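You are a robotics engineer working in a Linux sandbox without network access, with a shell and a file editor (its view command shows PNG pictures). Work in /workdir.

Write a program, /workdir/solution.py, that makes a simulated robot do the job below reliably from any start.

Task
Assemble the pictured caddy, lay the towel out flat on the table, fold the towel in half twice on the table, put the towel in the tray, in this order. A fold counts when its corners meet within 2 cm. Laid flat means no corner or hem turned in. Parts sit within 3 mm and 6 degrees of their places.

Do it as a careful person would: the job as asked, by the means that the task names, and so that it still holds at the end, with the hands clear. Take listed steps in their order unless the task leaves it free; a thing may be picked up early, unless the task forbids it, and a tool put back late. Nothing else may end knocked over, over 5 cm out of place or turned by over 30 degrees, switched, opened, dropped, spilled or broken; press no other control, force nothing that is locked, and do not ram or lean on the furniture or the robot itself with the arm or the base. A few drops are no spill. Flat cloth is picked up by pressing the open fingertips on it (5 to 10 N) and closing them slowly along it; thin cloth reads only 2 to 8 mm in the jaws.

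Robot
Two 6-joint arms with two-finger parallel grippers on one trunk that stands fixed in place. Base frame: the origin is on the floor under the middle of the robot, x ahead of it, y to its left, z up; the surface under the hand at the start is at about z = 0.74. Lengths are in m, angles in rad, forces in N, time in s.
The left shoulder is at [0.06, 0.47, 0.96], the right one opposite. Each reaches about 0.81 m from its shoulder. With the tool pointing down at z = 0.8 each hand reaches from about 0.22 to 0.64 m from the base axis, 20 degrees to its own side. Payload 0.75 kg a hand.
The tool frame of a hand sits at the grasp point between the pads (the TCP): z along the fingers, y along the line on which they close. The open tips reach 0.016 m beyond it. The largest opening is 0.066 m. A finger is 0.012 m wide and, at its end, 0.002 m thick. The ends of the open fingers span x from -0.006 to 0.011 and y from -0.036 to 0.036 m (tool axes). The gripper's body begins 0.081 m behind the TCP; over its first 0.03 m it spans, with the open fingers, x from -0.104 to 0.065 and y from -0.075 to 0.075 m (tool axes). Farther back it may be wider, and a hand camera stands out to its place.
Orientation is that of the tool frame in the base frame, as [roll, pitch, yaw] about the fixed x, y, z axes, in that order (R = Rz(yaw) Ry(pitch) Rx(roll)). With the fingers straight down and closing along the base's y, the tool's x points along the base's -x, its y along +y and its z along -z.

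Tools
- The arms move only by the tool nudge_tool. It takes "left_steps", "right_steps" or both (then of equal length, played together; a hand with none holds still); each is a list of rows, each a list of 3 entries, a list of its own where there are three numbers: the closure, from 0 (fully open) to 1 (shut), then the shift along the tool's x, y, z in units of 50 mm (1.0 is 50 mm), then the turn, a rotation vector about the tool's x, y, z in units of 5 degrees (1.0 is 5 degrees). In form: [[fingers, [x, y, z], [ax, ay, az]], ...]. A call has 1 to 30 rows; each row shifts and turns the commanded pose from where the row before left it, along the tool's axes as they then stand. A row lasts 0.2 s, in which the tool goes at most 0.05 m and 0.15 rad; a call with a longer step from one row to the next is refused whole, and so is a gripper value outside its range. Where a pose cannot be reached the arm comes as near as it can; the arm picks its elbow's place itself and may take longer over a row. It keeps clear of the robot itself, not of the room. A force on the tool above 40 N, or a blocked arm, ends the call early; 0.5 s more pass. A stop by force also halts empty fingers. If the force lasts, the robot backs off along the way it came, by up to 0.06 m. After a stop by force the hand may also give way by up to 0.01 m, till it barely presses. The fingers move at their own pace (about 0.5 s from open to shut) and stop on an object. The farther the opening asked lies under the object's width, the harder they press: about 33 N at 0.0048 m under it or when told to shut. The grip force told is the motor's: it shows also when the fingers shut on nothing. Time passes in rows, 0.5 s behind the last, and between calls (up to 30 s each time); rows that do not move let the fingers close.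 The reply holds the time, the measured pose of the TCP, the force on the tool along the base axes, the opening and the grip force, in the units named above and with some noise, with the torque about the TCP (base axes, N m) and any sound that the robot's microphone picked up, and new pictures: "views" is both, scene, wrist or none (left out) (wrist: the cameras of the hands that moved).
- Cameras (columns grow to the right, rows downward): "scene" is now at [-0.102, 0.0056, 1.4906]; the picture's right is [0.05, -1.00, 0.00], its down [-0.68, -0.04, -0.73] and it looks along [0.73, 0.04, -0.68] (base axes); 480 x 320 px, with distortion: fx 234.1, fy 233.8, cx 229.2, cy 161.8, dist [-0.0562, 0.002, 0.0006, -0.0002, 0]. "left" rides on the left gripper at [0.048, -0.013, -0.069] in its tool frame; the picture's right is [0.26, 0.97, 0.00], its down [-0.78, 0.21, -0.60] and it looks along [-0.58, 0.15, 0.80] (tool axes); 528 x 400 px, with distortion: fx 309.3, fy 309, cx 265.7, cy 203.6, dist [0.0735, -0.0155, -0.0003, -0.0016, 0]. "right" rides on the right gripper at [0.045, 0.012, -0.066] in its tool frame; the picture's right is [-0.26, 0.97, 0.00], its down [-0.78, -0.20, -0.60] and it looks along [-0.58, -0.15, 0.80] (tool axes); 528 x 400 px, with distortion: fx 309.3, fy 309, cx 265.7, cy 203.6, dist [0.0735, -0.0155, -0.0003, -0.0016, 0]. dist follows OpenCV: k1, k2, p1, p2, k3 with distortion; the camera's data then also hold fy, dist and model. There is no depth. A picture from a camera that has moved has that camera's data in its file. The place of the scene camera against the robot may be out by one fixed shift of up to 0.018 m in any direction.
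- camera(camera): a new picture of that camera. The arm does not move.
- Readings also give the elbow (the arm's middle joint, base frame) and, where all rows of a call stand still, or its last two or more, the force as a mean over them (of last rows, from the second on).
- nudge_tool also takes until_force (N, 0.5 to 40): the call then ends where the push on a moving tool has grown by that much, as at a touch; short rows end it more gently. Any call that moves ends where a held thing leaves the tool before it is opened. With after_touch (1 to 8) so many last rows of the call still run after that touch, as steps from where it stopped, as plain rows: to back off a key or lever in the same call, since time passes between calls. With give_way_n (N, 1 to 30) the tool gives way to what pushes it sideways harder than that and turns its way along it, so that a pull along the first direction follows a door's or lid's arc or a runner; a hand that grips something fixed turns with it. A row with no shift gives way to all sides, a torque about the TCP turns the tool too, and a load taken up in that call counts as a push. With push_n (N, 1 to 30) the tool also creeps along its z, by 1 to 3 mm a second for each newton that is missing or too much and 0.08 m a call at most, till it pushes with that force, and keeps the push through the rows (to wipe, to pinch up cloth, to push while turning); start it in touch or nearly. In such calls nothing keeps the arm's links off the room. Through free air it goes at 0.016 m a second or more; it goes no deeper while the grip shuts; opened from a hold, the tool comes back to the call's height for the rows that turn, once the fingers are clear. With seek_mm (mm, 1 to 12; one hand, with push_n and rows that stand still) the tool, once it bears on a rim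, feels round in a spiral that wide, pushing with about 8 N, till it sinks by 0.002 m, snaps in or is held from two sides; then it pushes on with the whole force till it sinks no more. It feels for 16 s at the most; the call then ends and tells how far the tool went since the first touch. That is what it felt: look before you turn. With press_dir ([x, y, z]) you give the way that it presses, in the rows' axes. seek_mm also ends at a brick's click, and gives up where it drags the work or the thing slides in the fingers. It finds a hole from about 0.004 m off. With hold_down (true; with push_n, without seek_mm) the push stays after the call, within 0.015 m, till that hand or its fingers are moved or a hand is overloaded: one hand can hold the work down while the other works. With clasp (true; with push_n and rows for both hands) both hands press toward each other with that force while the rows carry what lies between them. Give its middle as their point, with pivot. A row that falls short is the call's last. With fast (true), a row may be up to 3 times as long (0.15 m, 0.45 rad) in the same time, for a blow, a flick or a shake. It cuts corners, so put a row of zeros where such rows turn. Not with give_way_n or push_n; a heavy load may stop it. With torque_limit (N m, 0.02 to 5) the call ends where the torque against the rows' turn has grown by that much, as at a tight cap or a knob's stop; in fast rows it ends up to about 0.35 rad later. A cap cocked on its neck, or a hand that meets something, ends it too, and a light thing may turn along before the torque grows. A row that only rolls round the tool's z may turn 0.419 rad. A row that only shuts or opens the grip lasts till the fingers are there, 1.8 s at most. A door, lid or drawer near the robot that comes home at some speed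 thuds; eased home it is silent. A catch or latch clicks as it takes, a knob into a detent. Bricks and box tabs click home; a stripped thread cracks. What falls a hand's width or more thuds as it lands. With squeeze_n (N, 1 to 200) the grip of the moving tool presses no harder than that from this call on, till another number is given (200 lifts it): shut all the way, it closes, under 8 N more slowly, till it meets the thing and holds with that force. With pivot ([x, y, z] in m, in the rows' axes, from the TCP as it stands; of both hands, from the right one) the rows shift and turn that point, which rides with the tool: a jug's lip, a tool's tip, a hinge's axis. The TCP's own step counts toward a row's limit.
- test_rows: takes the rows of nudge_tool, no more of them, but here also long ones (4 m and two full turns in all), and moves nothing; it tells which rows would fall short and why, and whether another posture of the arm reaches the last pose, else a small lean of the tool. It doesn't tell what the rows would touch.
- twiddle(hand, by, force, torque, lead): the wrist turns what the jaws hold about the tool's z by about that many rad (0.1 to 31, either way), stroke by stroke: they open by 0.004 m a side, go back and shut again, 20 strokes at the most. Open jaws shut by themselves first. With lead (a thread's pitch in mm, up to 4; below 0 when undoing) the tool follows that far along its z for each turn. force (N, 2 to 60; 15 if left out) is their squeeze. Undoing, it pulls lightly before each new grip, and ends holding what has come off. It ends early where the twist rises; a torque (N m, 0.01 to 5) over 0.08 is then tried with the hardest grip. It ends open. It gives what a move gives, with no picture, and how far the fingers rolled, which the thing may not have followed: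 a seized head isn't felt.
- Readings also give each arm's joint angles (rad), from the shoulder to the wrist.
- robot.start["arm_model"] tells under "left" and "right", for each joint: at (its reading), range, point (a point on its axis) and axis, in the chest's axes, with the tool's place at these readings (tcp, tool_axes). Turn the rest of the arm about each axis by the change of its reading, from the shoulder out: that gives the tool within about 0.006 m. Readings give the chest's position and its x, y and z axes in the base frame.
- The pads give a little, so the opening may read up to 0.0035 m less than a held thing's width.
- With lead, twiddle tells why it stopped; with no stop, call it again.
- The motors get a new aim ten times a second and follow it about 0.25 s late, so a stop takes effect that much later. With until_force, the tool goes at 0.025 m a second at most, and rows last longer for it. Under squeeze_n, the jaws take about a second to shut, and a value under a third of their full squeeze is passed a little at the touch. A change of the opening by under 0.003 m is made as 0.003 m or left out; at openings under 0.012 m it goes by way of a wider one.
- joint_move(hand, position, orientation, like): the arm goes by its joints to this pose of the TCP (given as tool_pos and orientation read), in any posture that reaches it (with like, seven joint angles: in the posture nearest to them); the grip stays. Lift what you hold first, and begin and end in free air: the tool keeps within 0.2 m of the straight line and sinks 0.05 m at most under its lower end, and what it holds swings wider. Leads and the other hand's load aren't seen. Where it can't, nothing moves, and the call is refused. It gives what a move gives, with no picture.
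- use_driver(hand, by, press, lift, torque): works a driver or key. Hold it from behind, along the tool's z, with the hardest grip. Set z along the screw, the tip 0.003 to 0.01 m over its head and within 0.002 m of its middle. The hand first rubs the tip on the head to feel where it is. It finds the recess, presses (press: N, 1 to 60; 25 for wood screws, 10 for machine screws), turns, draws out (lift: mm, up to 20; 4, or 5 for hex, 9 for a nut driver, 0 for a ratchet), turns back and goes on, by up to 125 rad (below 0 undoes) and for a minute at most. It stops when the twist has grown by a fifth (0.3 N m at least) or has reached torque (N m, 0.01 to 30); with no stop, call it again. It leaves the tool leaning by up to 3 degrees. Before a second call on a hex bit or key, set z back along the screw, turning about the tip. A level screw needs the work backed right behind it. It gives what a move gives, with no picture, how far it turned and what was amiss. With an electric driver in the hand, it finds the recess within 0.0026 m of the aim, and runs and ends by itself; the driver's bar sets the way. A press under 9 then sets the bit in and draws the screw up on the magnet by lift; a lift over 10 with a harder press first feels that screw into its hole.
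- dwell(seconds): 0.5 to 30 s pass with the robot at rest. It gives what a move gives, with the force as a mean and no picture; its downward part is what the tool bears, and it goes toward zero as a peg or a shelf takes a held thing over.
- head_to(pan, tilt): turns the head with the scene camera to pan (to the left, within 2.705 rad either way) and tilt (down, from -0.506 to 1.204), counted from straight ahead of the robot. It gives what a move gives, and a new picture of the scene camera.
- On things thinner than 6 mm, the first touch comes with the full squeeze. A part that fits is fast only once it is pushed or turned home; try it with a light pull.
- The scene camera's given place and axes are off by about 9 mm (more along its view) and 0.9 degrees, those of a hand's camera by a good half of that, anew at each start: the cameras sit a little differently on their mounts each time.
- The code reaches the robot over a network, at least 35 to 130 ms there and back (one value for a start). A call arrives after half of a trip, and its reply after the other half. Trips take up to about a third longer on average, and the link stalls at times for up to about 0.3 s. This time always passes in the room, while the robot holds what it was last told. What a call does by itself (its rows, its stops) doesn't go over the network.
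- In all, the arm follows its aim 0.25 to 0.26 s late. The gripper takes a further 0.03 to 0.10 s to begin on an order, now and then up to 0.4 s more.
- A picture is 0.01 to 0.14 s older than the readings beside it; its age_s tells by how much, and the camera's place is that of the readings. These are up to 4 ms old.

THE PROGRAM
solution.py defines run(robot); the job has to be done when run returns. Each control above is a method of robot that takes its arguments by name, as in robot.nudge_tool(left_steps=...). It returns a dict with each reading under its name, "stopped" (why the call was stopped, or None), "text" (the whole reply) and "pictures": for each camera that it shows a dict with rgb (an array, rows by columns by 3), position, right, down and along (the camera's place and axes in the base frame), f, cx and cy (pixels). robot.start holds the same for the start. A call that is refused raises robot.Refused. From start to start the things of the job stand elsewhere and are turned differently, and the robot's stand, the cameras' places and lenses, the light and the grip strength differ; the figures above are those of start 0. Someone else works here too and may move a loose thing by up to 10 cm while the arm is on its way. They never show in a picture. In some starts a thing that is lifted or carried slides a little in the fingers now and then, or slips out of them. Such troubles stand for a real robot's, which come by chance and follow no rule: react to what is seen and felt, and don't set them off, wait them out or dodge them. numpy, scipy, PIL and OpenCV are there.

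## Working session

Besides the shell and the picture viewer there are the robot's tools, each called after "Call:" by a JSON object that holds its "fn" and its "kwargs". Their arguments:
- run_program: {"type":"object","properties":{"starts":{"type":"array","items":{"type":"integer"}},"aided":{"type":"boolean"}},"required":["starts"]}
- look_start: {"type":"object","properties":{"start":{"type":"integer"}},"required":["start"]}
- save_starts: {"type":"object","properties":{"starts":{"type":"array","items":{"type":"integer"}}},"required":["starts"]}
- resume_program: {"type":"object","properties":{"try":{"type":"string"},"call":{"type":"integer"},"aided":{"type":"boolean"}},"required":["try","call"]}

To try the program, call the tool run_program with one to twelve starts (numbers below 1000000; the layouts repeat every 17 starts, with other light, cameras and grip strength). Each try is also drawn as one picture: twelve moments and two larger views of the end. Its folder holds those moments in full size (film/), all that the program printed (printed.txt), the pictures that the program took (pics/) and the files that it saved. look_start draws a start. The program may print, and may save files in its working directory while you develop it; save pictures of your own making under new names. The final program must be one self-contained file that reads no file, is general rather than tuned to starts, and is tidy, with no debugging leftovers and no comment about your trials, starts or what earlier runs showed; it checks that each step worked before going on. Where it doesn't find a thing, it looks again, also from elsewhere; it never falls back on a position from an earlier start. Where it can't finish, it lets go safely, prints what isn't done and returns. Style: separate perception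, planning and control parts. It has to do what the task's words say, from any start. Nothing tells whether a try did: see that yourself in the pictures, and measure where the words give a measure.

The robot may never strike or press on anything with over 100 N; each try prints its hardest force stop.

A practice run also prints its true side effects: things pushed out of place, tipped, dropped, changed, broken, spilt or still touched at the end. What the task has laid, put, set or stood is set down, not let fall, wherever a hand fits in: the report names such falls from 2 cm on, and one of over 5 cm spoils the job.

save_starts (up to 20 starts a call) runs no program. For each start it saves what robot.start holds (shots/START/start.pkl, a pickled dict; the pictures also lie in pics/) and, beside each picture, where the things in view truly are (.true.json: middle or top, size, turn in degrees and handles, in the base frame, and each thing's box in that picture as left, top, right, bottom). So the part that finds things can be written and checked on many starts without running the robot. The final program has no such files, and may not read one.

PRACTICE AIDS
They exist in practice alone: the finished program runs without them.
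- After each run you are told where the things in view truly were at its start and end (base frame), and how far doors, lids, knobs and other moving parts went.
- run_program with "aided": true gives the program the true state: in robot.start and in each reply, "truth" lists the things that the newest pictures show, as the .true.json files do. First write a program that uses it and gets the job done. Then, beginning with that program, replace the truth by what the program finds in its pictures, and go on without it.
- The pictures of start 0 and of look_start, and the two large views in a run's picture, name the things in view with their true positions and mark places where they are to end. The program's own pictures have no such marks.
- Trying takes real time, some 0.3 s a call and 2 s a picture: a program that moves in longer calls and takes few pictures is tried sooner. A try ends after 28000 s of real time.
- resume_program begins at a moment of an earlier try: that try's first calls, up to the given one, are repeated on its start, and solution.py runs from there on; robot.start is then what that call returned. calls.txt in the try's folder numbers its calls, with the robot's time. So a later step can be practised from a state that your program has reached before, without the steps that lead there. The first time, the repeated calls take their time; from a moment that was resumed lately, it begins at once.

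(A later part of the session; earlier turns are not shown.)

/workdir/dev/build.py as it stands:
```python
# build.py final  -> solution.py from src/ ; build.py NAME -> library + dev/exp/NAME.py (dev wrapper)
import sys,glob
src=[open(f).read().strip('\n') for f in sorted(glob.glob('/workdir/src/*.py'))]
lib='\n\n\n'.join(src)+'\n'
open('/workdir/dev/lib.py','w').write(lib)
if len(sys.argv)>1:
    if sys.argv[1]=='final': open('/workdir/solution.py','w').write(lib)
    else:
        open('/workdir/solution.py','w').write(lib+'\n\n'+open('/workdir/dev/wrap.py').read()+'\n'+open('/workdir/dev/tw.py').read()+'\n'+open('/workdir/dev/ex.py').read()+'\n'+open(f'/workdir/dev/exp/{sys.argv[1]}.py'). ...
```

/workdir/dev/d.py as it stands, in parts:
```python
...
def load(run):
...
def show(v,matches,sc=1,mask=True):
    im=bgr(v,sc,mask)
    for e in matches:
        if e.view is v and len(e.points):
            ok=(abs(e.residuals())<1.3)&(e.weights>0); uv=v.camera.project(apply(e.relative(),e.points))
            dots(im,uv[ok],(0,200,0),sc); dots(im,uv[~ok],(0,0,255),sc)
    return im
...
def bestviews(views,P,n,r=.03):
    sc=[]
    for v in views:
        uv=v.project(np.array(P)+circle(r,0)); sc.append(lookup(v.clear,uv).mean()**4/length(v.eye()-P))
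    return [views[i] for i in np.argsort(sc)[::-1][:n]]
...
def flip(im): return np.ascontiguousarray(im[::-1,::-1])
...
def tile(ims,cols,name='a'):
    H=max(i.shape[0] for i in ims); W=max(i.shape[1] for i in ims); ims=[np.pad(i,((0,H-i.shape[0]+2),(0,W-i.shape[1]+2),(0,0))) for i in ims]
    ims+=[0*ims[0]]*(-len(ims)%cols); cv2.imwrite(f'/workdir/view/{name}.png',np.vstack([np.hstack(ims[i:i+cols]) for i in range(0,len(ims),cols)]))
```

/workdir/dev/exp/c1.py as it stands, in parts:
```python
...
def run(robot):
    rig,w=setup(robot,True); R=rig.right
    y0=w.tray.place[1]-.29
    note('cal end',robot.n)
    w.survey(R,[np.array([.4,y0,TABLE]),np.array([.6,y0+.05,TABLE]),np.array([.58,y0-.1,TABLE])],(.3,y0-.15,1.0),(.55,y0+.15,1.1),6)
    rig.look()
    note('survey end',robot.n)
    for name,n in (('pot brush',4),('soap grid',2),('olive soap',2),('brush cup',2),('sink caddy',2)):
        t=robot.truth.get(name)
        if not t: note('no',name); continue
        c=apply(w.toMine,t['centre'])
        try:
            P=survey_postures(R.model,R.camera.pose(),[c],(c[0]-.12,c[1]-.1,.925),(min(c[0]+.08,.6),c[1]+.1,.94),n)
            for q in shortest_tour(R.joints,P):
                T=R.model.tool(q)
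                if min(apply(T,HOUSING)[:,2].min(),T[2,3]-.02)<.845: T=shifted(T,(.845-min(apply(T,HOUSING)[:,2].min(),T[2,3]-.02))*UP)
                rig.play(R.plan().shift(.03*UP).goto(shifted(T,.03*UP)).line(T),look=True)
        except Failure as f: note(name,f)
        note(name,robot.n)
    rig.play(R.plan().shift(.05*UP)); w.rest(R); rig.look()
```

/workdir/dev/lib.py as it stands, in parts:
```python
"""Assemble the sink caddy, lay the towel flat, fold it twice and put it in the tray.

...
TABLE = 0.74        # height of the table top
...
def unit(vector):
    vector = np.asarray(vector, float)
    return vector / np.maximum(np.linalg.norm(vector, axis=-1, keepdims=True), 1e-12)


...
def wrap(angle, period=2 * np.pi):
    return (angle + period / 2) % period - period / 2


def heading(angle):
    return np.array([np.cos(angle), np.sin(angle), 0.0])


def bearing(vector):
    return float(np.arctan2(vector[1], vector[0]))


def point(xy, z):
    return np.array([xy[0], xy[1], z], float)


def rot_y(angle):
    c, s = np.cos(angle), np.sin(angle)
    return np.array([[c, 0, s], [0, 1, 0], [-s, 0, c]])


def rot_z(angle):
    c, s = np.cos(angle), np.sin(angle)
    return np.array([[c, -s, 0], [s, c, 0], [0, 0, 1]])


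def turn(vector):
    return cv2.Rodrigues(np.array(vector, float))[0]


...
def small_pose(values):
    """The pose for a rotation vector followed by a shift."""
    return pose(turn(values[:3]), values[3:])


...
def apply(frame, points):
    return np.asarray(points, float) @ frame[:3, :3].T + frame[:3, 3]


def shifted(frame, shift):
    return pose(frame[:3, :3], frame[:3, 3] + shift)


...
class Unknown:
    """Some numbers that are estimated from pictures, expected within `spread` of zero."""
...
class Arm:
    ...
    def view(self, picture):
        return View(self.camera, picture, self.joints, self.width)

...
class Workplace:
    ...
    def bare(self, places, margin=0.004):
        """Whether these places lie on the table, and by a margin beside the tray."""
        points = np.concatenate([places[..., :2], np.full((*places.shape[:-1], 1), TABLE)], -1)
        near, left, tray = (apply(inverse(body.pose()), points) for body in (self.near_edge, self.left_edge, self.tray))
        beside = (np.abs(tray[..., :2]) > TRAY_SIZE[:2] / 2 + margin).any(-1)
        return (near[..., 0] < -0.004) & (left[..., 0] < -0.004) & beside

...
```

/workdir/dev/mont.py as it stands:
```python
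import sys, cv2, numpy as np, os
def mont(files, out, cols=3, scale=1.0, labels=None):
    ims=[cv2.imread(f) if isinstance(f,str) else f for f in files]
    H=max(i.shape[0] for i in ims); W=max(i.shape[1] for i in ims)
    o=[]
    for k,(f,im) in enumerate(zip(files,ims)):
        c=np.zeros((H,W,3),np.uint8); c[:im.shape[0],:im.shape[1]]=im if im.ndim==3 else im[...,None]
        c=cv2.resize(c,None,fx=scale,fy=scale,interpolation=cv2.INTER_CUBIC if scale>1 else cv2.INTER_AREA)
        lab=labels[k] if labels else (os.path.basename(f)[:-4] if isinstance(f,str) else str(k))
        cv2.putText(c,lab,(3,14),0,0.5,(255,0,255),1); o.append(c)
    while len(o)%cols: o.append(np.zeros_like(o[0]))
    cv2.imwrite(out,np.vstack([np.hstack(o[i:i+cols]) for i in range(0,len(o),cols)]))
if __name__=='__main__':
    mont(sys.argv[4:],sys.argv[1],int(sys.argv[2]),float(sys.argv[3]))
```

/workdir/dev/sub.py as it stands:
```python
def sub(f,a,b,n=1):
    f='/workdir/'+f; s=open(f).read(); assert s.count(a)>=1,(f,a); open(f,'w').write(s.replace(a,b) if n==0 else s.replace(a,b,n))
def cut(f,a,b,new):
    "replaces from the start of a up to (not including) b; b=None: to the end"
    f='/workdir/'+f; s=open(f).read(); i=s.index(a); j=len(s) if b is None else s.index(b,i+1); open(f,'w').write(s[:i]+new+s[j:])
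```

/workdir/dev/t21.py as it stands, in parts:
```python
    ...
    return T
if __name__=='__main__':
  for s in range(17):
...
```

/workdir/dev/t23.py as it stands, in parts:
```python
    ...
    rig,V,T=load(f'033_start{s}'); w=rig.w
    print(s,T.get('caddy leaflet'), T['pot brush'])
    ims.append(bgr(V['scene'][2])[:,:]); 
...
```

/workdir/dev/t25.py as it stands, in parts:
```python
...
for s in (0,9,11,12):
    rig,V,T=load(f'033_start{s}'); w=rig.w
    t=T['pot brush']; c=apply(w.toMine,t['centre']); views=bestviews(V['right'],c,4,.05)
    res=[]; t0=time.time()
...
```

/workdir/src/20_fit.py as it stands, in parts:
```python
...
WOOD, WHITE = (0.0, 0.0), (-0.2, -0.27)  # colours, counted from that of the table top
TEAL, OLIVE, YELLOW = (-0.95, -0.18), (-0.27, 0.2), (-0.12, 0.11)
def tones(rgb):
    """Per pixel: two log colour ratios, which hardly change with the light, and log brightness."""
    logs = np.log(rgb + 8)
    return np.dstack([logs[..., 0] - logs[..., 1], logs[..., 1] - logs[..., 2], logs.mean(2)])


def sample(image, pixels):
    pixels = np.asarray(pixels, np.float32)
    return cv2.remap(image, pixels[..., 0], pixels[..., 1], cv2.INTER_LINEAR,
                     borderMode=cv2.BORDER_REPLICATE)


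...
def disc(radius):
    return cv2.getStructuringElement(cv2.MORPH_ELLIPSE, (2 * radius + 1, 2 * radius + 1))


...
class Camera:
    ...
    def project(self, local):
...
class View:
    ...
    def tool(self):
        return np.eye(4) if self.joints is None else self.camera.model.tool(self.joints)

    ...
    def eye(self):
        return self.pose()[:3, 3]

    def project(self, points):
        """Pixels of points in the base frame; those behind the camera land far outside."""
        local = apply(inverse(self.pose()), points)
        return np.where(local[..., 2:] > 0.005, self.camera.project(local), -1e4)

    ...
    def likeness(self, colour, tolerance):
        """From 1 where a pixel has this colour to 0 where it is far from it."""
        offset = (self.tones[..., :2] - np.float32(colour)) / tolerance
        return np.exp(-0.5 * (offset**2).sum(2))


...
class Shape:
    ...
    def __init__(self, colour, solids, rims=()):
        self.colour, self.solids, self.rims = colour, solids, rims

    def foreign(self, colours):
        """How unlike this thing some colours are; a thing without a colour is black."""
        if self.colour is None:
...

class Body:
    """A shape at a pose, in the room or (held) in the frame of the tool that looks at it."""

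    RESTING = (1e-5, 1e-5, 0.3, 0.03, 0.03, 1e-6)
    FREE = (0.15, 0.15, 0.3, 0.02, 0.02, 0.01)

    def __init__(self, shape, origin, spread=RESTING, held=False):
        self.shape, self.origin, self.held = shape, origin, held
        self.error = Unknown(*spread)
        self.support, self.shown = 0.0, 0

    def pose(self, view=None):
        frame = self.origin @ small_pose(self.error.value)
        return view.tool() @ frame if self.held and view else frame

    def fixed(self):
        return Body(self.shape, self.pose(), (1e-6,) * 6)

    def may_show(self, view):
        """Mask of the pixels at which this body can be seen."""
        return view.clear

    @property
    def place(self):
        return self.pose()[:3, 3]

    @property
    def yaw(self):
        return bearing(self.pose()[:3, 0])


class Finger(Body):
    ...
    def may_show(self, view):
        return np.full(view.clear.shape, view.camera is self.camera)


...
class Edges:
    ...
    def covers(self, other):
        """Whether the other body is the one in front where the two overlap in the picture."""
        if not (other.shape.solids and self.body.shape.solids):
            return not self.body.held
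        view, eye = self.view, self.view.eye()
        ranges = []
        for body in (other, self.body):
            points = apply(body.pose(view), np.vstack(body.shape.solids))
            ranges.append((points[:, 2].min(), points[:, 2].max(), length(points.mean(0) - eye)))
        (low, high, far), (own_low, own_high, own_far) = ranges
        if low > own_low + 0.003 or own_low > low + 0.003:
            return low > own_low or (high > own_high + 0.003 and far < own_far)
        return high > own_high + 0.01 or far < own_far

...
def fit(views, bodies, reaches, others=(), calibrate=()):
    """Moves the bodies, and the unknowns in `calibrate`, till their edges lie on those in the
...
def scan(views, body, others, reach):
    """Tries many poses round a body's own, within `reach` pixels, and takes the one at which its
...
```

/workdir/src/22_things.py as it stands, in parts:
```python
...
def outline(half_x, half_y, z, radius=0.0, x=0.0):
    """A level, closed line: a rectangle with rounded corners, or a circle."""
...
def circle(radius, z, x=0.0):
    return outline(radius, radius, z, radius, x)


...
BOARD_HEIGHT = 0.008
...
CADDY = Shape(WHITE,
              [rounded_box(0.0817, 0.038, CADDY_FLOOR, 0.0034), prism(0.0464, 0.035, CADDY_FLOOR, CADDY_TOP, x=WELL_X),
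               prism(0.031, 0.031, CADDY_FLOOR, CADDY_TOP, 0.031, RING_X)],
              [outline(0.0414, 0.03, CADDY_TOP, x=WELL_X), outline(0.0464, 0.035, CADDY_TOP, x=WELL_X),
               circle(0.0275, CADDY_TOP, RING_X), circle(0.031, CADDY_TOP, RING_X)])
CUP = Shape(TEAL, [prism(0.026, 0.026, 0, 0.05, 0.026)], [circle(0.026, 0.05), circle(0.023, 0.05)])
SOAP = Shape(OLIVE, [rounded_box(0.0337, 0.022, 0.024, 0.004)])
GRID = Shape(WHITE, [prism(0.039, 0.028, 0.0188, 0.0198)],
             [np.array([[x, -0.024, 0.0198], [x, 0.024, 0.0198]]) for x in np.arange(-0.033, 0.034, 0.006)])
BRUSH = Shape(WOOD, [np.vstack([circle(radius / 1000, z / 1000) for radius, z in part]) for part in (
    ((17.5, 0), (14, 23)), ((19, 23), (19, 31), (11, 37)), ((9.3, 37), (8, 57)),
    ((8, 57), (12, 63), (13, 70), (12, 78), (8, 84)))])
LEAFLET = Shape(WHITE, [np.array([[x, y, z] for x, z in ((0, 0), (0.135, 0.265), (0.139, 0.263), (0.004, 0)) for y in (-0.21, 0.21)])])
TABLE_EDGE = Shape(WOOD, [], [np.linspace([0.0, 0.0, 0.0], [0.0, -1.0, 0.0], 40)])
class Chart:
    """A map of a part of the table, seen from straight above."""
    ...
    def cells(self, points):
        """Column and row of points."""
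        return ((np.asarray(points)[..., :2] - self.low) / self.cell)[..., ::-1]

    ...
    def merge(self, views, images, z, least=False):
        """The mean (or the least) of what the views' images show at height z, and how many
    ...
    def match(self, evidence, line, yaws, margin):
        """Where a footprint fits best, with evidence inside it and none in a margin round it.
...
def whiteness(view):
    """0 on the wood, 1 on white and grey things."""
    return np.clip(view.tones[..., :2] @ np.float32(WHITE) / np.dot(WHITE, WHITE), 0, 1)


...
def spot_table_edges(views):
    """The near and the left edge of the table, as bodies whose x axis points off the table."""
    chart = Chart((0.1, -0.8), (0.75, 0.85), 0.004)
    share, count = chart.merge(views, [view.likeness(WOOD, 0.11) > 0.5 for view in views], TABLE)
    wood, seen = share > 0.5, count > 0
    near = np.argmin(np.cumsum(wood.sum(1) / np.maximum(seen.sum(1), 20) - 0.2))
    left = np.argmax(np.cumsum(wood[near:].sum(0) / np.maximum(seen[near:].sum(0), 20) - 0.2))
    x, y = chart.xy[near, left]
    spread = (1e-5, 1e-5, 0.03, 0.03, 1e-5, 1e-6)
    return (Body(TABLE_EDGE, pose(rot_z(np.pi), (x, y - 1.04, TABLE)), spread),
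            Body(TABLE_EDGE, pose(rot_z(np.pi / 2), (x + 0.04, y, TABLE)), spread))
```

View /workdir/view/a.png

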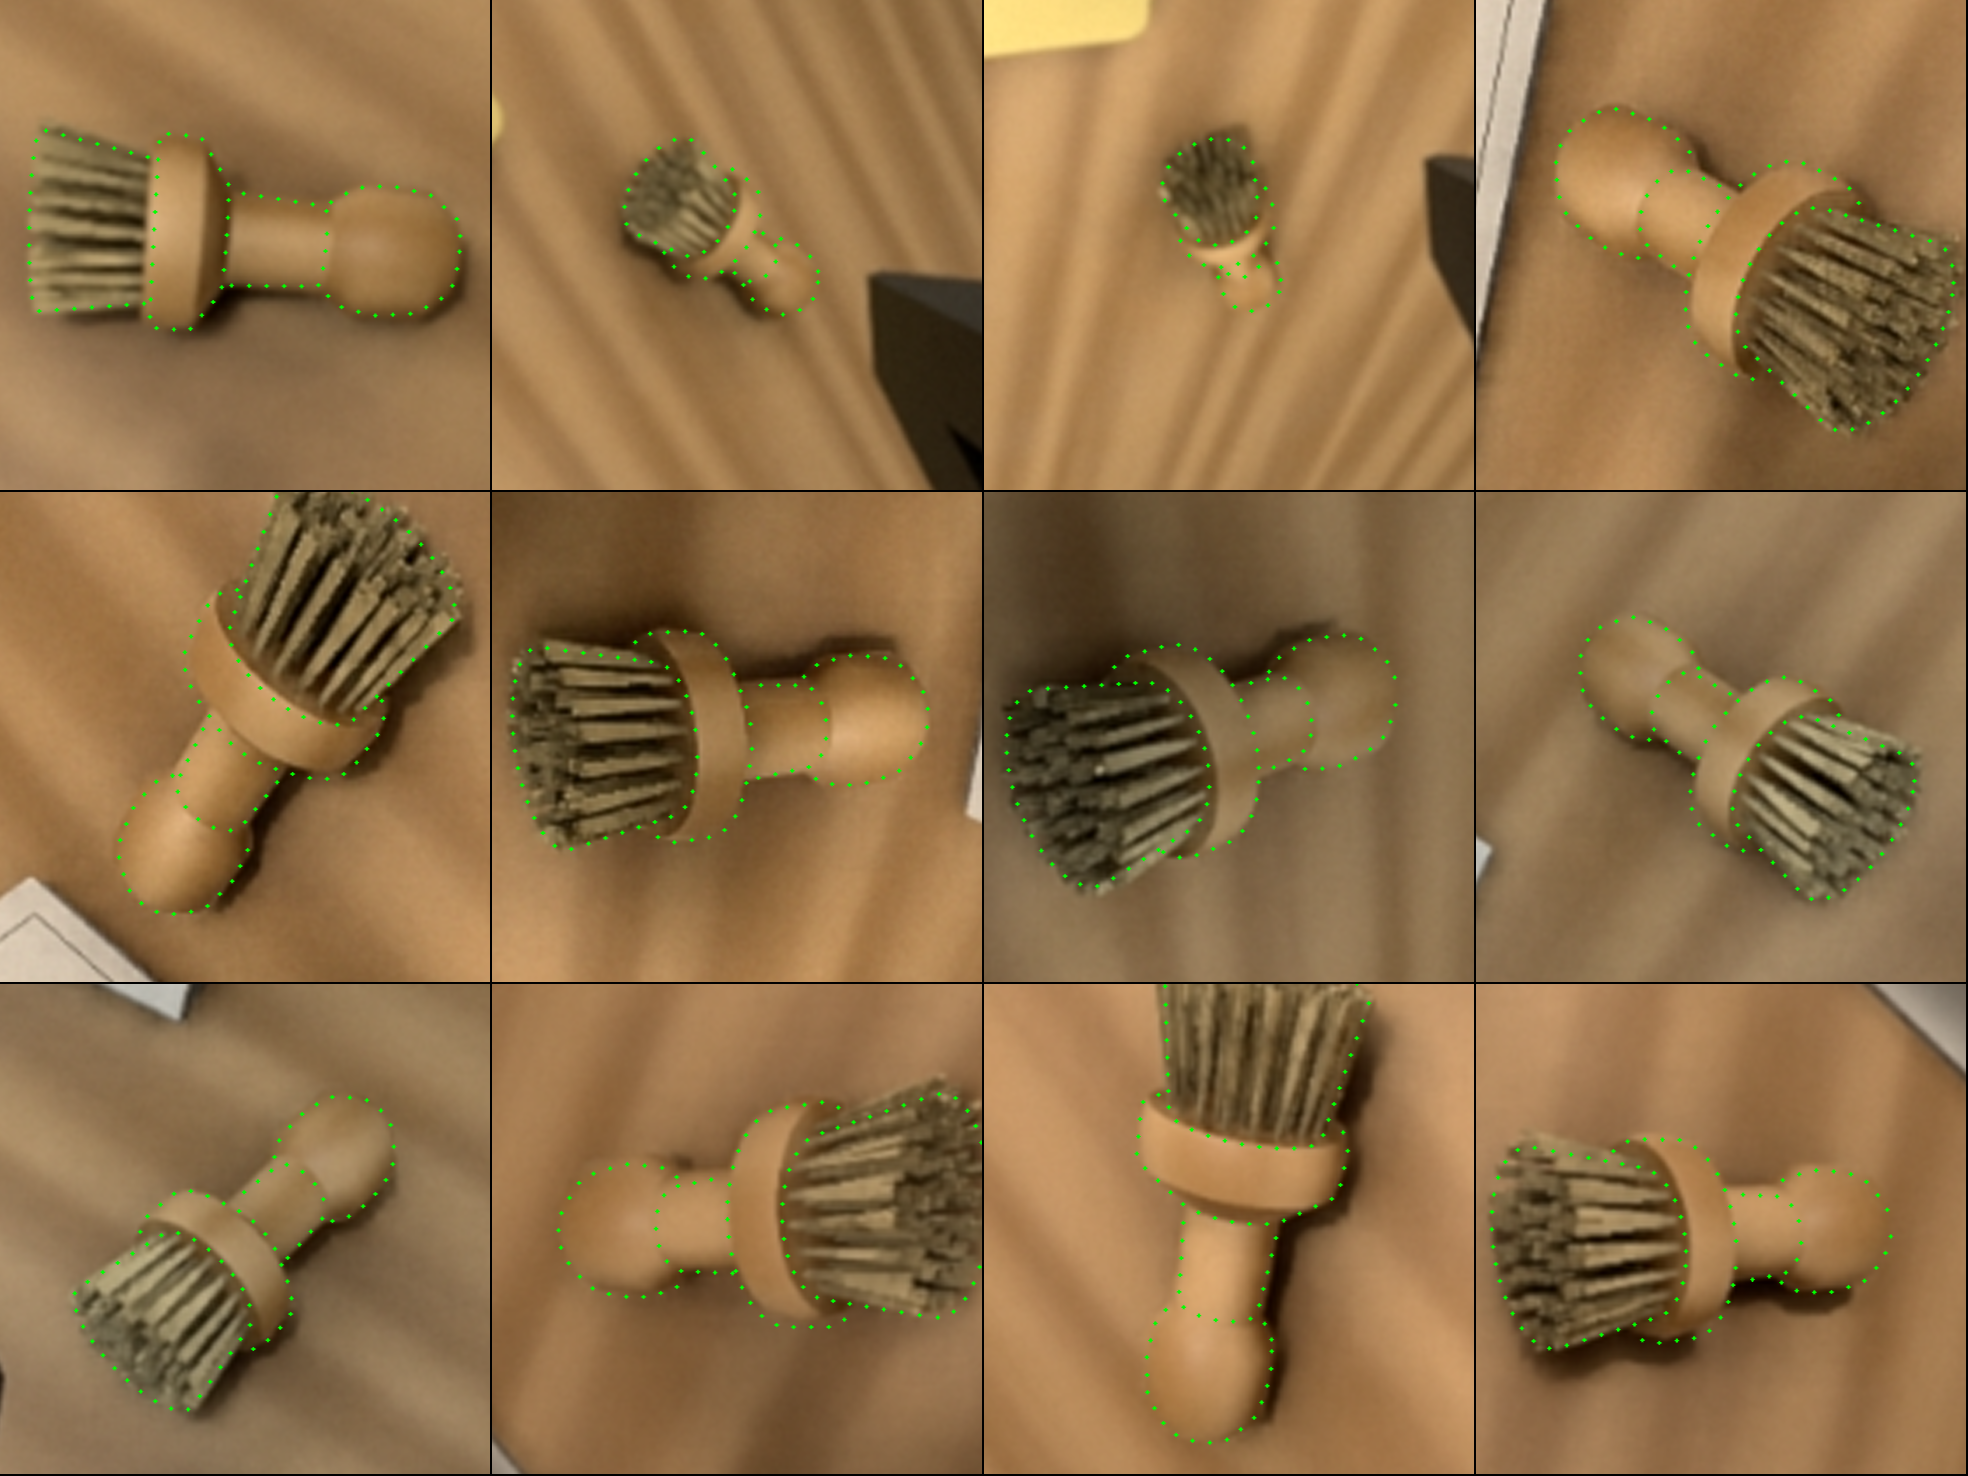

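```bash
cd /workdir/dev; cat > e.py <<'E'
from sub import *
sub('src/20_fit.py','''        self.colour, self.solids, self.rims = colour, solids, rims
''','''        self.colour, self.solids, self.rims = colour, solids, rims
        self.points = np.vstack(solids or [np.zeros(3)])
        self.middle = (self.points.min(0) + self.points.max(0)) / 2
''')
cut('src/20_fit.py','class Body:','    def may_show(self, view):','''class Body:
    """A shape at a pose, in the room or (held) in the frame of the tool that looks at it. The
    pose is uncertain by a turn round its middle and a shift, along the axes of that frame."""

    RESTING = (1e-5, 1e-5, 0.3, 0.03, 0.03, 1e-6)
    FREE = (0.1, 0.1, 0.1, 0.005, 0.005, 0.004)

    def __init__(self, shape, origin, spread=RESTING, held=False):
        self.shape, self.origin, self.held = shape, origin, held
        self.error = Unknown(*spread)
        self.support, self.shown = 0.0, 0

    def pose(self, view=None):
        middle = apply(self.origin, self.shape.middle)
        frame = shifted(small_pose(self.error.value) @ shifted(self.origin, -middle), middle)
        return view.tool() @ frame if self.held and view else frame

    def loose(self, spread=FREE):
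        return Body(self.shape, self.pose(), spread, self.held)

    def fixed(self):
        return self.loose((1e-6,) * 6)

''')
sub('src/20_fit.py','''    @property
    def yaw(self):
        return bearing(self.pose()[:3, 0])
''','''    @property
    def middle(self):
        return apply(self.pose(), self.shape.middle)

    @property
    def yaw(self):
        return bearing(self.pose()[:3, 0])
''')
sub('src/20_fit.py','np.vstack(body.shape.solids))','body.shape.points)')
sub('src/22_things.py','''    spread = (1e-5, 1e-5, 0.03, 0.03, 1e-5, 1e-6)
    return (Body(TABLE_EDGE, pose(rot_z(np.pi), (x, y - 1.04, TABLE)), spread),
            Body(TABLE_EDGE, pose(rot_z(np.pi / 2), (x + 0.04, y, TABLE)), spread))''','''    return (Body(TABLE_EDGE, pose(rot_z(np.pi), (x, y - 1.04, TABLE)), (1e-5, 1e-5, 0.03, 0.03, 1e-5, 1e-6)),
            Body(TABLE_EDGE, pose(rot_z(np.pi / 2), (x + 0.04, y, TABLE)), (1e-5, 1e-5, 0.03, 1e-5, 0.03, 1e-6)))


def spot_leaflet(view):
    """The leaflet that leans behind the tray, by the wood beside and in front of it."""
    def border(gap):
        bottom = [[-gap, y, max(gap, 0) * 0] if gap > 0 else [-0.45 * gap, y, -0.89 * gap] for y in np.linspace(-0.2, 0.2, 12)]
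        return bottom + [[0.45 * rise, side * (0.21 + gap), 0.89 * rise] for rise in np.linspace(0.01, 0.1, 6) for side in (1, -1)]

    white, best = np.float32(whiteness(view)), (0.3, None)
    places = np.stack(np.meshgrid(np.arange(0.6, 0.95, 0.008), np.arange(-0.6, 0.1, 0.008), [TABLE]), -1).reshape(-1, 1, 3)
    for yaw in np.arange(-0.4, 0.41, 0.04):
        inside, outside = (sample(white, view.project(places + np.array(border(gap)) @ rot_z(yaw).T)) for gap in (-0.008, 0.012))
        scores = (inside - outside).mean(1)
        if scores.max() > best[0]:
            best = scores.max(), Body(LEAFLET, pose(rot_z(yaw), places[scores.argmax(), 0]))
    return best[1]''')
E
python e.py; cat > ../src/23_parts.py <<'E'
# ======================================================================================
# Perception: the parts of the caddy
# ======================================================================================

def inside_footprint(body, places, margin):
    """Whether places on the table lie under a body, or within a margin of it."""
    corners = np.float32(apply(body.pose(), body.shape.points)[:, :2])
    hull = cv2.convexHull(corners)[:, 0]
    sides = unit(np.roll(hull, -1, 0) - hull)
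    normals = np.c_[sides[:, 1], -sides[:, 0]]
    return (places[..., :2] @ normals.T - (hull * normals).sum(1)).max(-1) < margin


def refine(views, guess, others, reach=20, spread=Body.FREE):
    """The body near a guess whose edges fit those in the views."""
    body = guess.loose(spread)
    scan(views, body, others, reach)
    body = body.loose(spread)
    fit(views, [body], [3, 2, 2], others)
    return body


def bristliness(view):
    """1 where a picture shows small, dark and rough patches."""
    light = view.tones[..., 2]
    dark = cv2.morphologyEx(light, cv2.MORPH_CLOSE, disc(7)) - light
    return np.clip(dark / 0.4, 0, 1) * (view.tones[..., 1] > -0.1)


class PartFinder:
    """Finds the caddy and its parts in views of the table."""

    def __init__(self, views, fixtures, bare):
        self.views, self.others = views, list(fixtures)
        self.chart = Chart((0.2, -0.9), (0.85, 0.1), 0.003)
        self.open = bare(self.chart.xy)
        for body in fixtures:
            self.open &= ~inside_footprint(body, self.chart.xy, 0.0)

    def spot(self, images, line, height, yaws, margin):
        share, count = self.chart.merge(self.views, images, TABLE + height)
        return self.chart.match(np.where(self.open & (count > 0), 2 * share - 1, -1), line, yaws, margin)[1:]

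    def resting(self, shape, middle, rotation, spread):
        """A guess that has its middle over a place, and lies about as high as on the board."""
        points = (shape.points - shape.middle) @ rotation.T
        middle = point(middle, TABLE + BOARD_HEIGHT / 2 - points[:, 2].min())
        return Body(shape, pose(rotation, middle - rotation @ shape.middle), spread)

    def best(self, guesses, spread=Body.FREE, keep=3):
        """The body that fits best, from some guesses. The search for other things then leaves it out."""
        guesses = sorted(guesses, key=lambda guess: -scan(self.views, guess, self.others, 24))[:keep]
        body = max((refine(self.views, guess, self.others, 10, spread) for guess in guesses), key=lambda body: body.support)
        self.others.append(body)
        return body

    def caddy(self):
        images = [np.maximum(whiteness(view), view.likeness(OLIVE, 0.07)) for view in self.views]
        xy, yaw = self.spot(images, outline(0.082, 0.038, 0), 0.018, np.radians(np.arange(0, 180, 4)), 0.012)
        spread = (1e-5, 1e-5, 0.04, 0.004, 0.004, 1e-6)
        caddy = self.best([Body(CADDY, pose(rot_z(yaw + flip), point(xy, TABLE)), spread) for flip in (0, np.pi)], spread)
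        self.open &= ~inside_footprint(caddy, self.chart.xy, 0.006)
        return caddy

    def cup(self):
        xy, _ = self.spot([view.likeness(TEAL, 0.4) > 0.3 for view in self.views], circle(0.026, 0), 0.045, [0], 0.012)
        rotations = [np.eye(3)] + [rot_z(yaw) @ rot_y(tilt) for yaw in np.arange(8) * np.pi / 4 for tilt in (0.27, np.pi / 2)]
        cup = self.best([self.resting(CUP, xy, rotation, (0.08, 0.08, 0.25, 0.006, 0.006, 0.003)) for rotation in rotations])
        self.open &= ~inside_footprint(cup, self.chart.xy, 0.006)
        return cup

    def block(self, shape, images, half_x, half_y):
        xy, yaw = self.spot(images, outline(half_x, half_y, 0), 0.027, np.radians(np.arange(0, 180, 6)), 0.01)
        rotations = [np.eye(3)] + [turn(0.2 * heading(way)) for way in yaw + np.arange(4) * np.pi / 2]
        block = self.best([self.resting(shape, xy, rotation @ rot_z(yaw), (0.05, 0.05, 0.07, 0.003, 0.003, 0.003))
                           for rotation in rotations])
        self.open &= ~inside_footprint(block, self.chart.xy, 0.004)
        return block

    def soap(self):
        return self.block(SOAP, [view.likeness(OLIVE, 0.09) > 0.4 for view in self.views], 0.034, 0.022)

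    def grid(self):
        return self.block(GRID, [whiteness(view) for view in self.views], 0.04, 0.028)

    def brush(self):
        xy, _ = self.spot([bristliness(view) for view in self.views], circle(0.013, 0), 0.019, [0], 0.012)
        spread = (0.05, 0.05, 0.13, 0.004, 0.004, 0.003)
        guesses = [self.resting(BRUSH, xy + 0.006 * heading(0)[:2], np.eye(3), (0.01, 0.01, 1e-5, 0.008, 0.008, 0.003))]
        for tilt, yaw in itertools.product((1.1, 1.68), np.arange(16) * np.pi / 8):
            rotation = rot_z(yaw) @ rot_y(tilt)
            guesses.append(self.resting(BRUSH, xy + 0.03 * rotation[:2, 2], rotation, spread))
        return self.best(guesses)
E
python build.py; cat > t26.py <<'E'
from d import *
NAMES=dict(caddy='sink caddy',cup='brush cup',soap='olive soap',grid='soap grid',brush='pot brush')
def cmp(w,b,t):
    d=(b.middle-apply(w.toMine,t['centre']))*1000
    if b.shape is GRID: d[2]-=9.3
    y=np.degrees(wrap(b.yaw-np.radians(t['yaw']),2*np.pi if b.shape is CADDY else np.pi))
    return '%s %.2f %s t%.0f/%d'%(t['name'].split()[-1][:4],b.support,d.round(1).tolist(),np.degrees(np.arccos(min(1,b.pose()[2,2]))),t['tilt'])+(' y%.1f'%y if b.shape in (CADDY,GRID,SOAP) else '')
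if __name__=='__main__':
  ims=[]
  for s in sys.argv[1:]:
    rig,V,T=load(f'033_start{s}'); w=rig.w; t0=time.time()
    sc=V['scene'][3]; views=[v for v in V['right'][2:] if v.call<sc.call]
    leaf=spot_leaflet(sc); fit([sc]+views,[leaf],[8,5,3,2]); t=T.get('caddy leaflet')
    out=['leaf %.2f '%leaf.support+(str(np.round((apply(leaf.pose(),[.0965,0,0])-apply(w.toMine,t['centre']))[:2]*1000))+' %.1f'%(np.degrees(leaf.yaw)-t['yaw']-90) if t else '')]
    f=PartFinder(views+[sc],[w.tray,leaf],w.bare)
    for n in NAMES:
        b=getattr(f,n)(); out.append(cmp(w,b,T[NAMES[n]]))
    print(s,' | '.join(out).replace(', ',','),round(time.time()-t0,1))
    ims.append(show(sc,fit([sc],[b.fixed() for b in f.others],[2]),2,False)[100:500,400:900])
  tile(ims,4)
E
python t26.py 0 2 3 4 6 7 9 11 12 13 14 16
```

```text
0 leaf 0.81 [ 5. -2.] -0.5 | cadd 0.74 [0.1,-0.1,-0.2] t0/0 y0.3 | cup 0.73 [0.8,0.8,-2.2] t1/0 | soap 0.91 [0.7,0.3,-2.2] t1/0 y0.1 | grid 0.94 [0.2,0.2,-0.7] t0/0 y-0.3 | brus 0.63 [2.1,-0.7,-6.8] t101/96 8.7
2 leaf 0.82 [ 4. -1.] -0.4 | cadd 0.69 [1.3,-0.7,-0.2] t0/0 y0.6 | cup 0.83 [1.9,0.0,-1.7] t1/0 | soap 0.88 [0.9,0.3,-1.5] t2/0 y0.3 | grid 0.98 [-0.2,1.9,-2.3] t9/9 y0.2 | brus 0.53 [-4.8,-1.5,-13.2] t93/63 9.3
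3 leaf 0.64 [3. 1.] 0.6 | cadd 0.72 [1.2,-2.6,-0.3] t0/0 y0.5 | cup 0.80 [1.9,-2.9,-0.3] t13/14 | soap 0.77 [2.1,-0.8,-3.2] t5/0 y-0.7 | grid 0.79 [1.7,-1.2,-2.1] t1/0 y0.7 | brus 0.48 [-117.4,-467.1,-10.6] t72/0 8.5
4 leaf 0.71 [ 4. -1.] -1.0 | cadd 0.82 [-1.2,0.4,-0.3] t0/0 y-0.3 | cup 0.82 [-0.0,-1.3,-0.8] t1/0 | soap 0.85 [-0.1,-0.6,-1.3] t5/0 y-0.7 | grid 0.84 [0.1,-0.9,-1.5] t1/0 y-0.3 | brus 0.76 [0.0,-2.6,-2.5] t97/96 9.4
6 leaf 0.86 [ 6. -0.] -0.8 | cadd 0.82 [0.4,-0.3,-0.2] t0/0 y-0.4 | cup 0.91 [0.2,0.3,0.4] t0/0 | soap 0.91 [1.0,0.3,-1.0] t1/0 y-0.4 | grid 0.95 [0.6,-0.3,-0.1] t1/0 y-0.5 | brus 0.47 [148.3,183.7,0.1] t65/0 10.3
7 leaf 0.77 [ 4. -3.] 0.1 | cadd 0.71 [0.4,-2.2,-0.2] t0/0 y-0.5 | cup 0.80 [1.1,-2.5,-1.1] t14/14 | soap 0.84 [0.8,-1.5,-3.6] t7/13 y-1.9 | grid 0.92 [0.8,-1.3,-2.4] t1/0 y-0.2 | brus 0.41 [139.9,150.9,-25.4] t85/0 11.0
9 leaf 0.71 [ 5. -1.] 0.6 | cadd 0.83 [-0.0,-1.6,-0.3] t0/0 y-0.4 | cup 0.80 [0.7,-1.2,-1.9] t2/0 | soap 0.87 [1.7,-0.9,-2.2] t3/0 y0.8 | grid 0.82 [0.0,-1.5,-1.9] t1/0 y-0.4 | brus 0.71 [2.6,-1.5,-2.1] t97/96 11.1
11 leaf 0.81 [ 4. -1.] -0.3 | cadd 0.71 [-0.3,-1.9,-0.2] t0/0 y0.6 | cup 0.79 [1.6,-1.4,-0.8] t1/0 | soap 0.90 [2.0,-1.0,-1.9] t12/11 y0.4 | grid 0.76 [1.0,-0.9,-2.1] t3/0 y-0.2 | brus 0.72 [2.3,-1.8,-3.0] t97/96 11.0
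12 leaf 0.38 [44. -3.] -1.3 | cadd 0.70 [0.2,-1.4,-0.2] t0/0 y-0.1 | cup 0.80 [1.2,-1.9,-1.5] t0/0 | soap 0.89 [0.4,-0.8,-1.8] t1/0 y-0.3 | grid 0.87 [0.2,-0.7,-2.3] t1/0 y0.2 | brus 0.53 [-190.4,-400.1,12.5] t65/97 9.6
13 leaf 0.77 [ 3. -0.] -0.5 | cadd 0.75 [-0.3,-0.4,-0.2] t0/0 y-0.5 | cup 0.73 [1.4,-0.7,-0.2] t0/0 | soap 0.83 [0.7,-1.0,-2.4] t1/0 y0.2 | grid 0.86 [0.7,-0.7,-1.4] t1/0 y-0.7 | brus 0.51 [29.1,39.6,8.5] t62/96 9.1
14 leaf 0.82 [4. 1.] 0.2 | cadd 0.67 [-0.2,-1.0,-0.3] t0/0 y1.1 | cup 0.82 [1.2,-1.2,-1.1] t16/17 | soap 0.87 [-0.4,0.3,-0.7] t1/0 y-0.1 | grid 0.87 [-0.5,-0.5,-0.2] t1/0 y1.1 | brus 0.75 [0.3,0.0,-0.6] t0/0 8.7
16 leaf 0.86 [4. 0.] 0.3 | cadd 0.76 [-0.2,-1.2,-0.2] t0/0 y-0.6 | cup 0.76 [0.1,-1.1,-0.4] t2/0 | soap 0.89 [0.8,-0.7,-2.3] t6/11 y-1.1 | grid 0.92 [0.0,-0.4,-0.9] t1/0 y-0.6 | brus 0.32 [15.6,431.2,-26.0] t98/0 8.4
```

```bash
cd /workdir/dev; cat > t27.py <<'E'
from d import *
from t26 import NAMES
ims=[]
for s in sys.argv[1:]:
    rig,V,T=load(f'033_start{s}'); w=rig.w
    sc=V['scene'][3]; views=[v for v in V['right'][2:] if v.call<sc.call]+[sc]
    leaf=spot_leaflet(sc)
    f=PartFinder(views,[w.tray,leaf],w.bare)
    sh,c=f.chart.merge(views,[bristliness(v) for v in views],TABLE+.019)
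    im=np.uint8(np.dstack([np.clip(sh*400,0,255)]*3)); im[~f.open,0]=90; im[c<3,2]//=2
    cv2.circle(im,tuple(np.int32(f.chart.cells(apply(w.toMine,T['pot brush']['centre'])))),18,(0,255,0),1)
    ims.append(cv2.resize(flip(im),None,fx=1.4,fy=1.4))
    v=bestviews(views,apply(w.toMine,T['pot brush']['centre']),1)[0]
    ims.append(cv2.resize(np.uint8(np.dstack([bristliness(v)*255]*3)),None,fx=.76,fy=.76))
tile(ims,4)
E
python t27.py 3 6 7 12 13 16 2 0
```

```text
(no output)
```

View /workdir/view/a.png

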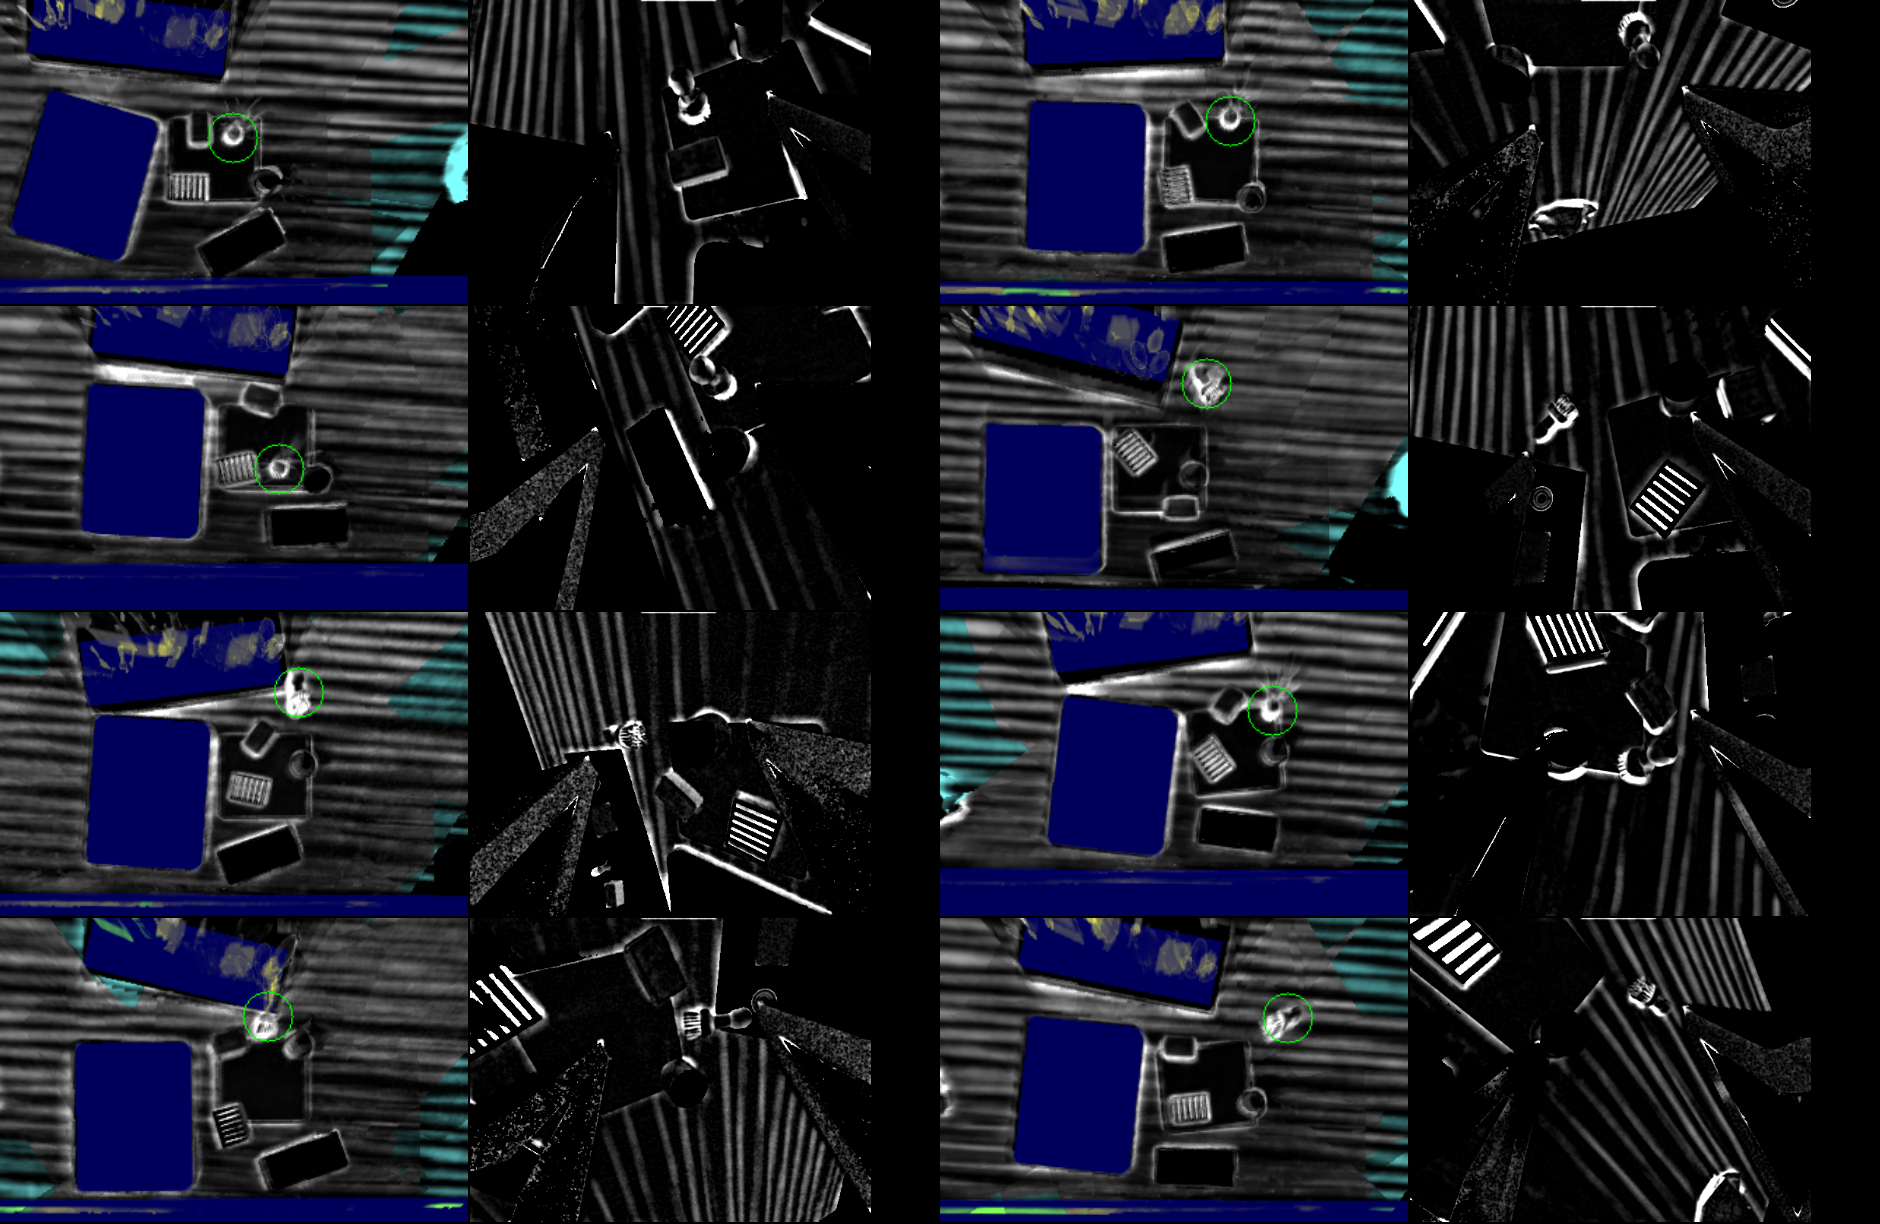

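```bash
cd /workdir/dev; cat > e.py <<'E'
from sub import *
cut('src/23_parts.py','def refine(','class PartFinder','''def refine(views, guess, others, reach=20, spread=Body.FREE):
    """The body near a guess whose edges fit those in the views."""
    body = guess.loose(spread)
    scan(views, body, others, reach)
    body = body.loose(spread)
    fit(views, [body], [3, 2, 2], others)
    body.clarity = scan(views, body.fixed(), others, 10)
    return body


def bristliness(view):
    """1 where a picture shows small patches that are much darker than the wood round them."""
    light, wood = view.tones[..., 2], np.float32((view.likeness(WOOD, 0.06) > 0.5) & view.clear)
    level = cv2.blur(light * wood, (81, 81)) / np.maximum(cv2.blur(wood, (81, 81)), 0.01)
    dark = np.minimum(cv2.morphologyEx(light, cv2.MORPH_CLOSE, disc(9)), level) - light
    return np.clip(dark / 0.25 - 0.6, 0, 1) * (view.tones[..., 1] > -0.1)


''')
sub('src/20_fit.py',"self.support, self.shown = 0.0, 0","self.support, self.shown, self.clarity = 0.0, 0, 0.0")
sub('src/23_parts.py',"key=lambda body: body.support)","key=lambda body: body.clarity)")
sub('src/23_parts.py',"""    def __init__(self, views, fixtures, bare):
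        self.views, self.others = views, list(fixtures)
        self.chart = Chart((0.2, -0.9), (0.85, 0.1), 0.003)
        self.open = bare(self.chart.xy)
        for body in fixtures:
            self.open &= ~inside_footprint(body, self.chart.xy, 0.0)
""","""    def __init__(self, views, fixtures, bare, middle):
        self.views, self.others = views, list(fixtures)
        self.chart = Chart(middle - 0.34, middle + 0.34, 0.003)
        self.open = bare(self.chart.xy)
        for body in fixtures:
            self.open &= ~inside_footprint(body, self.chart.xy, 0.0)
""")
cut('src/23_parts.py','    def brush(self):',None,'''    def brush(self):
        share, count = self.chart.merge(self.views, [bristliness(view) for view in self.views], TABLE + 0.019)
        evidence, guesses = share * self.open * count / (count + 1), []
        for _ in range(2):
            _, xy, _ = self.chart.match(evidence, circle(0.017, 0), [0], 0.015)
            evidence[np.linalg.norm(self.chart.xy - xy, axis=-1) < 0.05] = 0
            guesses.append(self.resting(BRUSH, xy + [0.005, 0], np.eye(3), (0.01, 0.01, 1e-5, 0.008, 0.008, 0.003)))
            for tilt, yaw in itertools.product((1.1, 1.68), np.arange(16) * np.pi / 8):
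                rotation = rot_z(yaw) @ rot_y(tilt)
                guesses.append(self.resting(BRUSH, xy + 0.03 * rotation[:2, 2], rotation, (0.05, 0.05, 0.13, 0.005, 0.005, 0.003)))
        return self.best(guesses)
''')
sub('dev/t26.py',"w.bare)","w.bare,np.array([.52,w.tray.place[1]-.28]))")
sub('dev/t26.py',"'%s %.2f %s t%.0f/%d'%(t['name'].split()[-1][:4],b.support,","'%s %.2f %.2f %s t%.0f/%d'%(t['name'].split()[-1][:4],b.support,b.clarity,")
sub('dev/t26.py',"d.round(1).tolist()","d.round().astype(int).tolist()")
E
python e.py; python build.py; python t26.py 0 2 3 4 6 7 9 11 12 13 14 16
```

```text
0 leaf 0.81 [ 5. -2.] -0.5 | cadd 0.74 0.15 [0,0,0] t0/0 y0.3 | cup 0.73 0.18 [1,1,-2] t1/0 | soap 0.91 0.25 [1,0,-3] t4/0 y0.2 | grid 0.94 0.18 [0,0,-1] t0/0 y-0.3 | brus 0.65 0.10 [2,-1,-6] t100/96 11.5
2 leaf 0.82 [ 4. -1.] -0.4 | cadd 0.70 0.16 [1,-1,0] t0/0 y0.6 | cup 0.83 0.17 [2,0,-2] t1/0 | soap 0.85 0.23 [1,0,-3] t7/0 y0.9 | grid 0.98 0.17 [0,2,-2] t9/9 y0.2 | brus 0.78 0.17 [1,1,0] t60/63 11.9
3 leaf 0.64 [3. 1.] 0.6 | cadd 0.73 0.17 [1,-3,0] t0/0 y0.5 | cup 0.80 0.20 [2,-3,0] t13/14 | soap 0.75 0.22 [2,-1,-3] t4/0 y-0.8 | grid 0.78 0.14 [2,-1,-2] t1/0 y0.7 | brus 0.68 0.17 [2,-2,-1] t0/0 13.2
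4 leaf 0.71 [ 4. -1.] -1.0 | cadd 0.82 0.19 [-1,0,0] t0/0 y-0.3 | cup 0.80 0.19 [0,-1,-1] t0/0 | soap 0.83 0.24 [0,-1,-1] t5/0 y-0.6 | grid 0.84 0.17 [0,-1,-2] t0/0 y-0.3 | brus 0.75 0.14 [0,-3,-2] t97/96 12.4
6 leaf 0.86 [ 6. -0.] -0.8 | cadd 0.82 0.16 [0,0,0] t0/0 y-0.4 | cup 0.91 0.18 [0,0,0] t0/0 | soap 0.90 0.23 [1,0,-1] t1/0 y-0.4 | grid 0.95 0.19 [1,0,0] t1/0 y-0.5 | brus 0.81 0.18 [1,0,1] t1/0 13.2
7 leaf 0.77 [ 4. -3.] 0.1 | cadd 0.72 0.17 [0,-2,0] t0/0 y-0.5 | cup 0.80 0.18 [1,-2,-1] t14/14 | soap 0.83 0.23 [1,-2,-4] t7/13 y-1.5 | grid 0.91 0.18 [1,-1,-2] t1/0 y-0.2 | brus 0.75 0.20 [1,-2,-1] t0/0 14.4
9 leaf 0.71 [ 5. -1.] 0.6 | cadd 0.83 0.18 [0,-2,0] t0/0 y-0.4 | cup 0.73 0.19 [2,0,-1] t0/0 | soap 0.86 0.27 [2,-1,-2] t2/0 y0.8 | grid 0.82 0.18 [0,-1,-2] t1/0 y-0.4 | brus 0.70 0.13 [3,-1,-3] t97/96 12.1
11 leaf 0.81 [ 4. -1.] -0.3 | cadd 0.71 0.15 [0,-2,0] t0/0 y0.6 | cup 0.78 0.19 [2,-1,-1] t1/0 | soap 0.91 0.26 [2,-1,-2] t12/11 y0.4 | grid 0.77 0.14 [1,-1,-2] t3/0 y-0.2 | brus 0.69 0.12 [2,-2,-3] t97/96 13.1
12 leaf 0.38 [44. -3.] -1.3 | cadd 0.69 0.14 [0,-1,0] t0/0 y-0.1 | cup 0.79 0.18 [1,-2,-1] t0/0 | soap 0.88 0.23 [0,-1,-2] t2/0 y-0.3 | grid 0.87 0.17 [0,-1,-2] t1/0 y0.2 | brus 0.21 0.04 [-267,66,2] t86/97 12.3
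13 leaf 0.77 [ 3. -0.] -0.5 | cadd 0.75 0.16 [0,0,0] t0/0 y-0.5 | cup 0.72 0.17 [2,-1,0] t1/0 | soap 0.80 0.23 [1,-1,-2] t1/0 y0.1 | grid 0.86 0.18 [1,-1,-1] t1/0 y-0.7 | brus 0.66 0.11 [2,-2,-3] t100/96 12.8
14 leaf 0.82 [4. 1.] 0.2 | cadd 0.67 0.15 [0,-1,0] t0/0 y1.1 | cup 0.82 0.21 [1,-1,-1] t16/17 | soap 0.87 0.29 [0,0,-1] t1/0 y-0.1 | grid 0.86 0.17 [0,0,0] t1/0 y1.1 | brus 0.76 0.18 [0,0,0] t0/0 13.8
16 leaf 0.86 [4. 0.] 0.3 | cadd 0.76 0.17 [0,-1,0] t0/0 y-0.6 | cup 0.75 0.19 [0,-1,-1] t2/0 | soap 0.89 0.26 [1,-1,-2] t6/11 y-1.1 | grid 0.92 0.16 [0,0,-1] t1/0 y-0.6 | brus 0.84 0.19 [0,-1,0] t1/0 14.4
```

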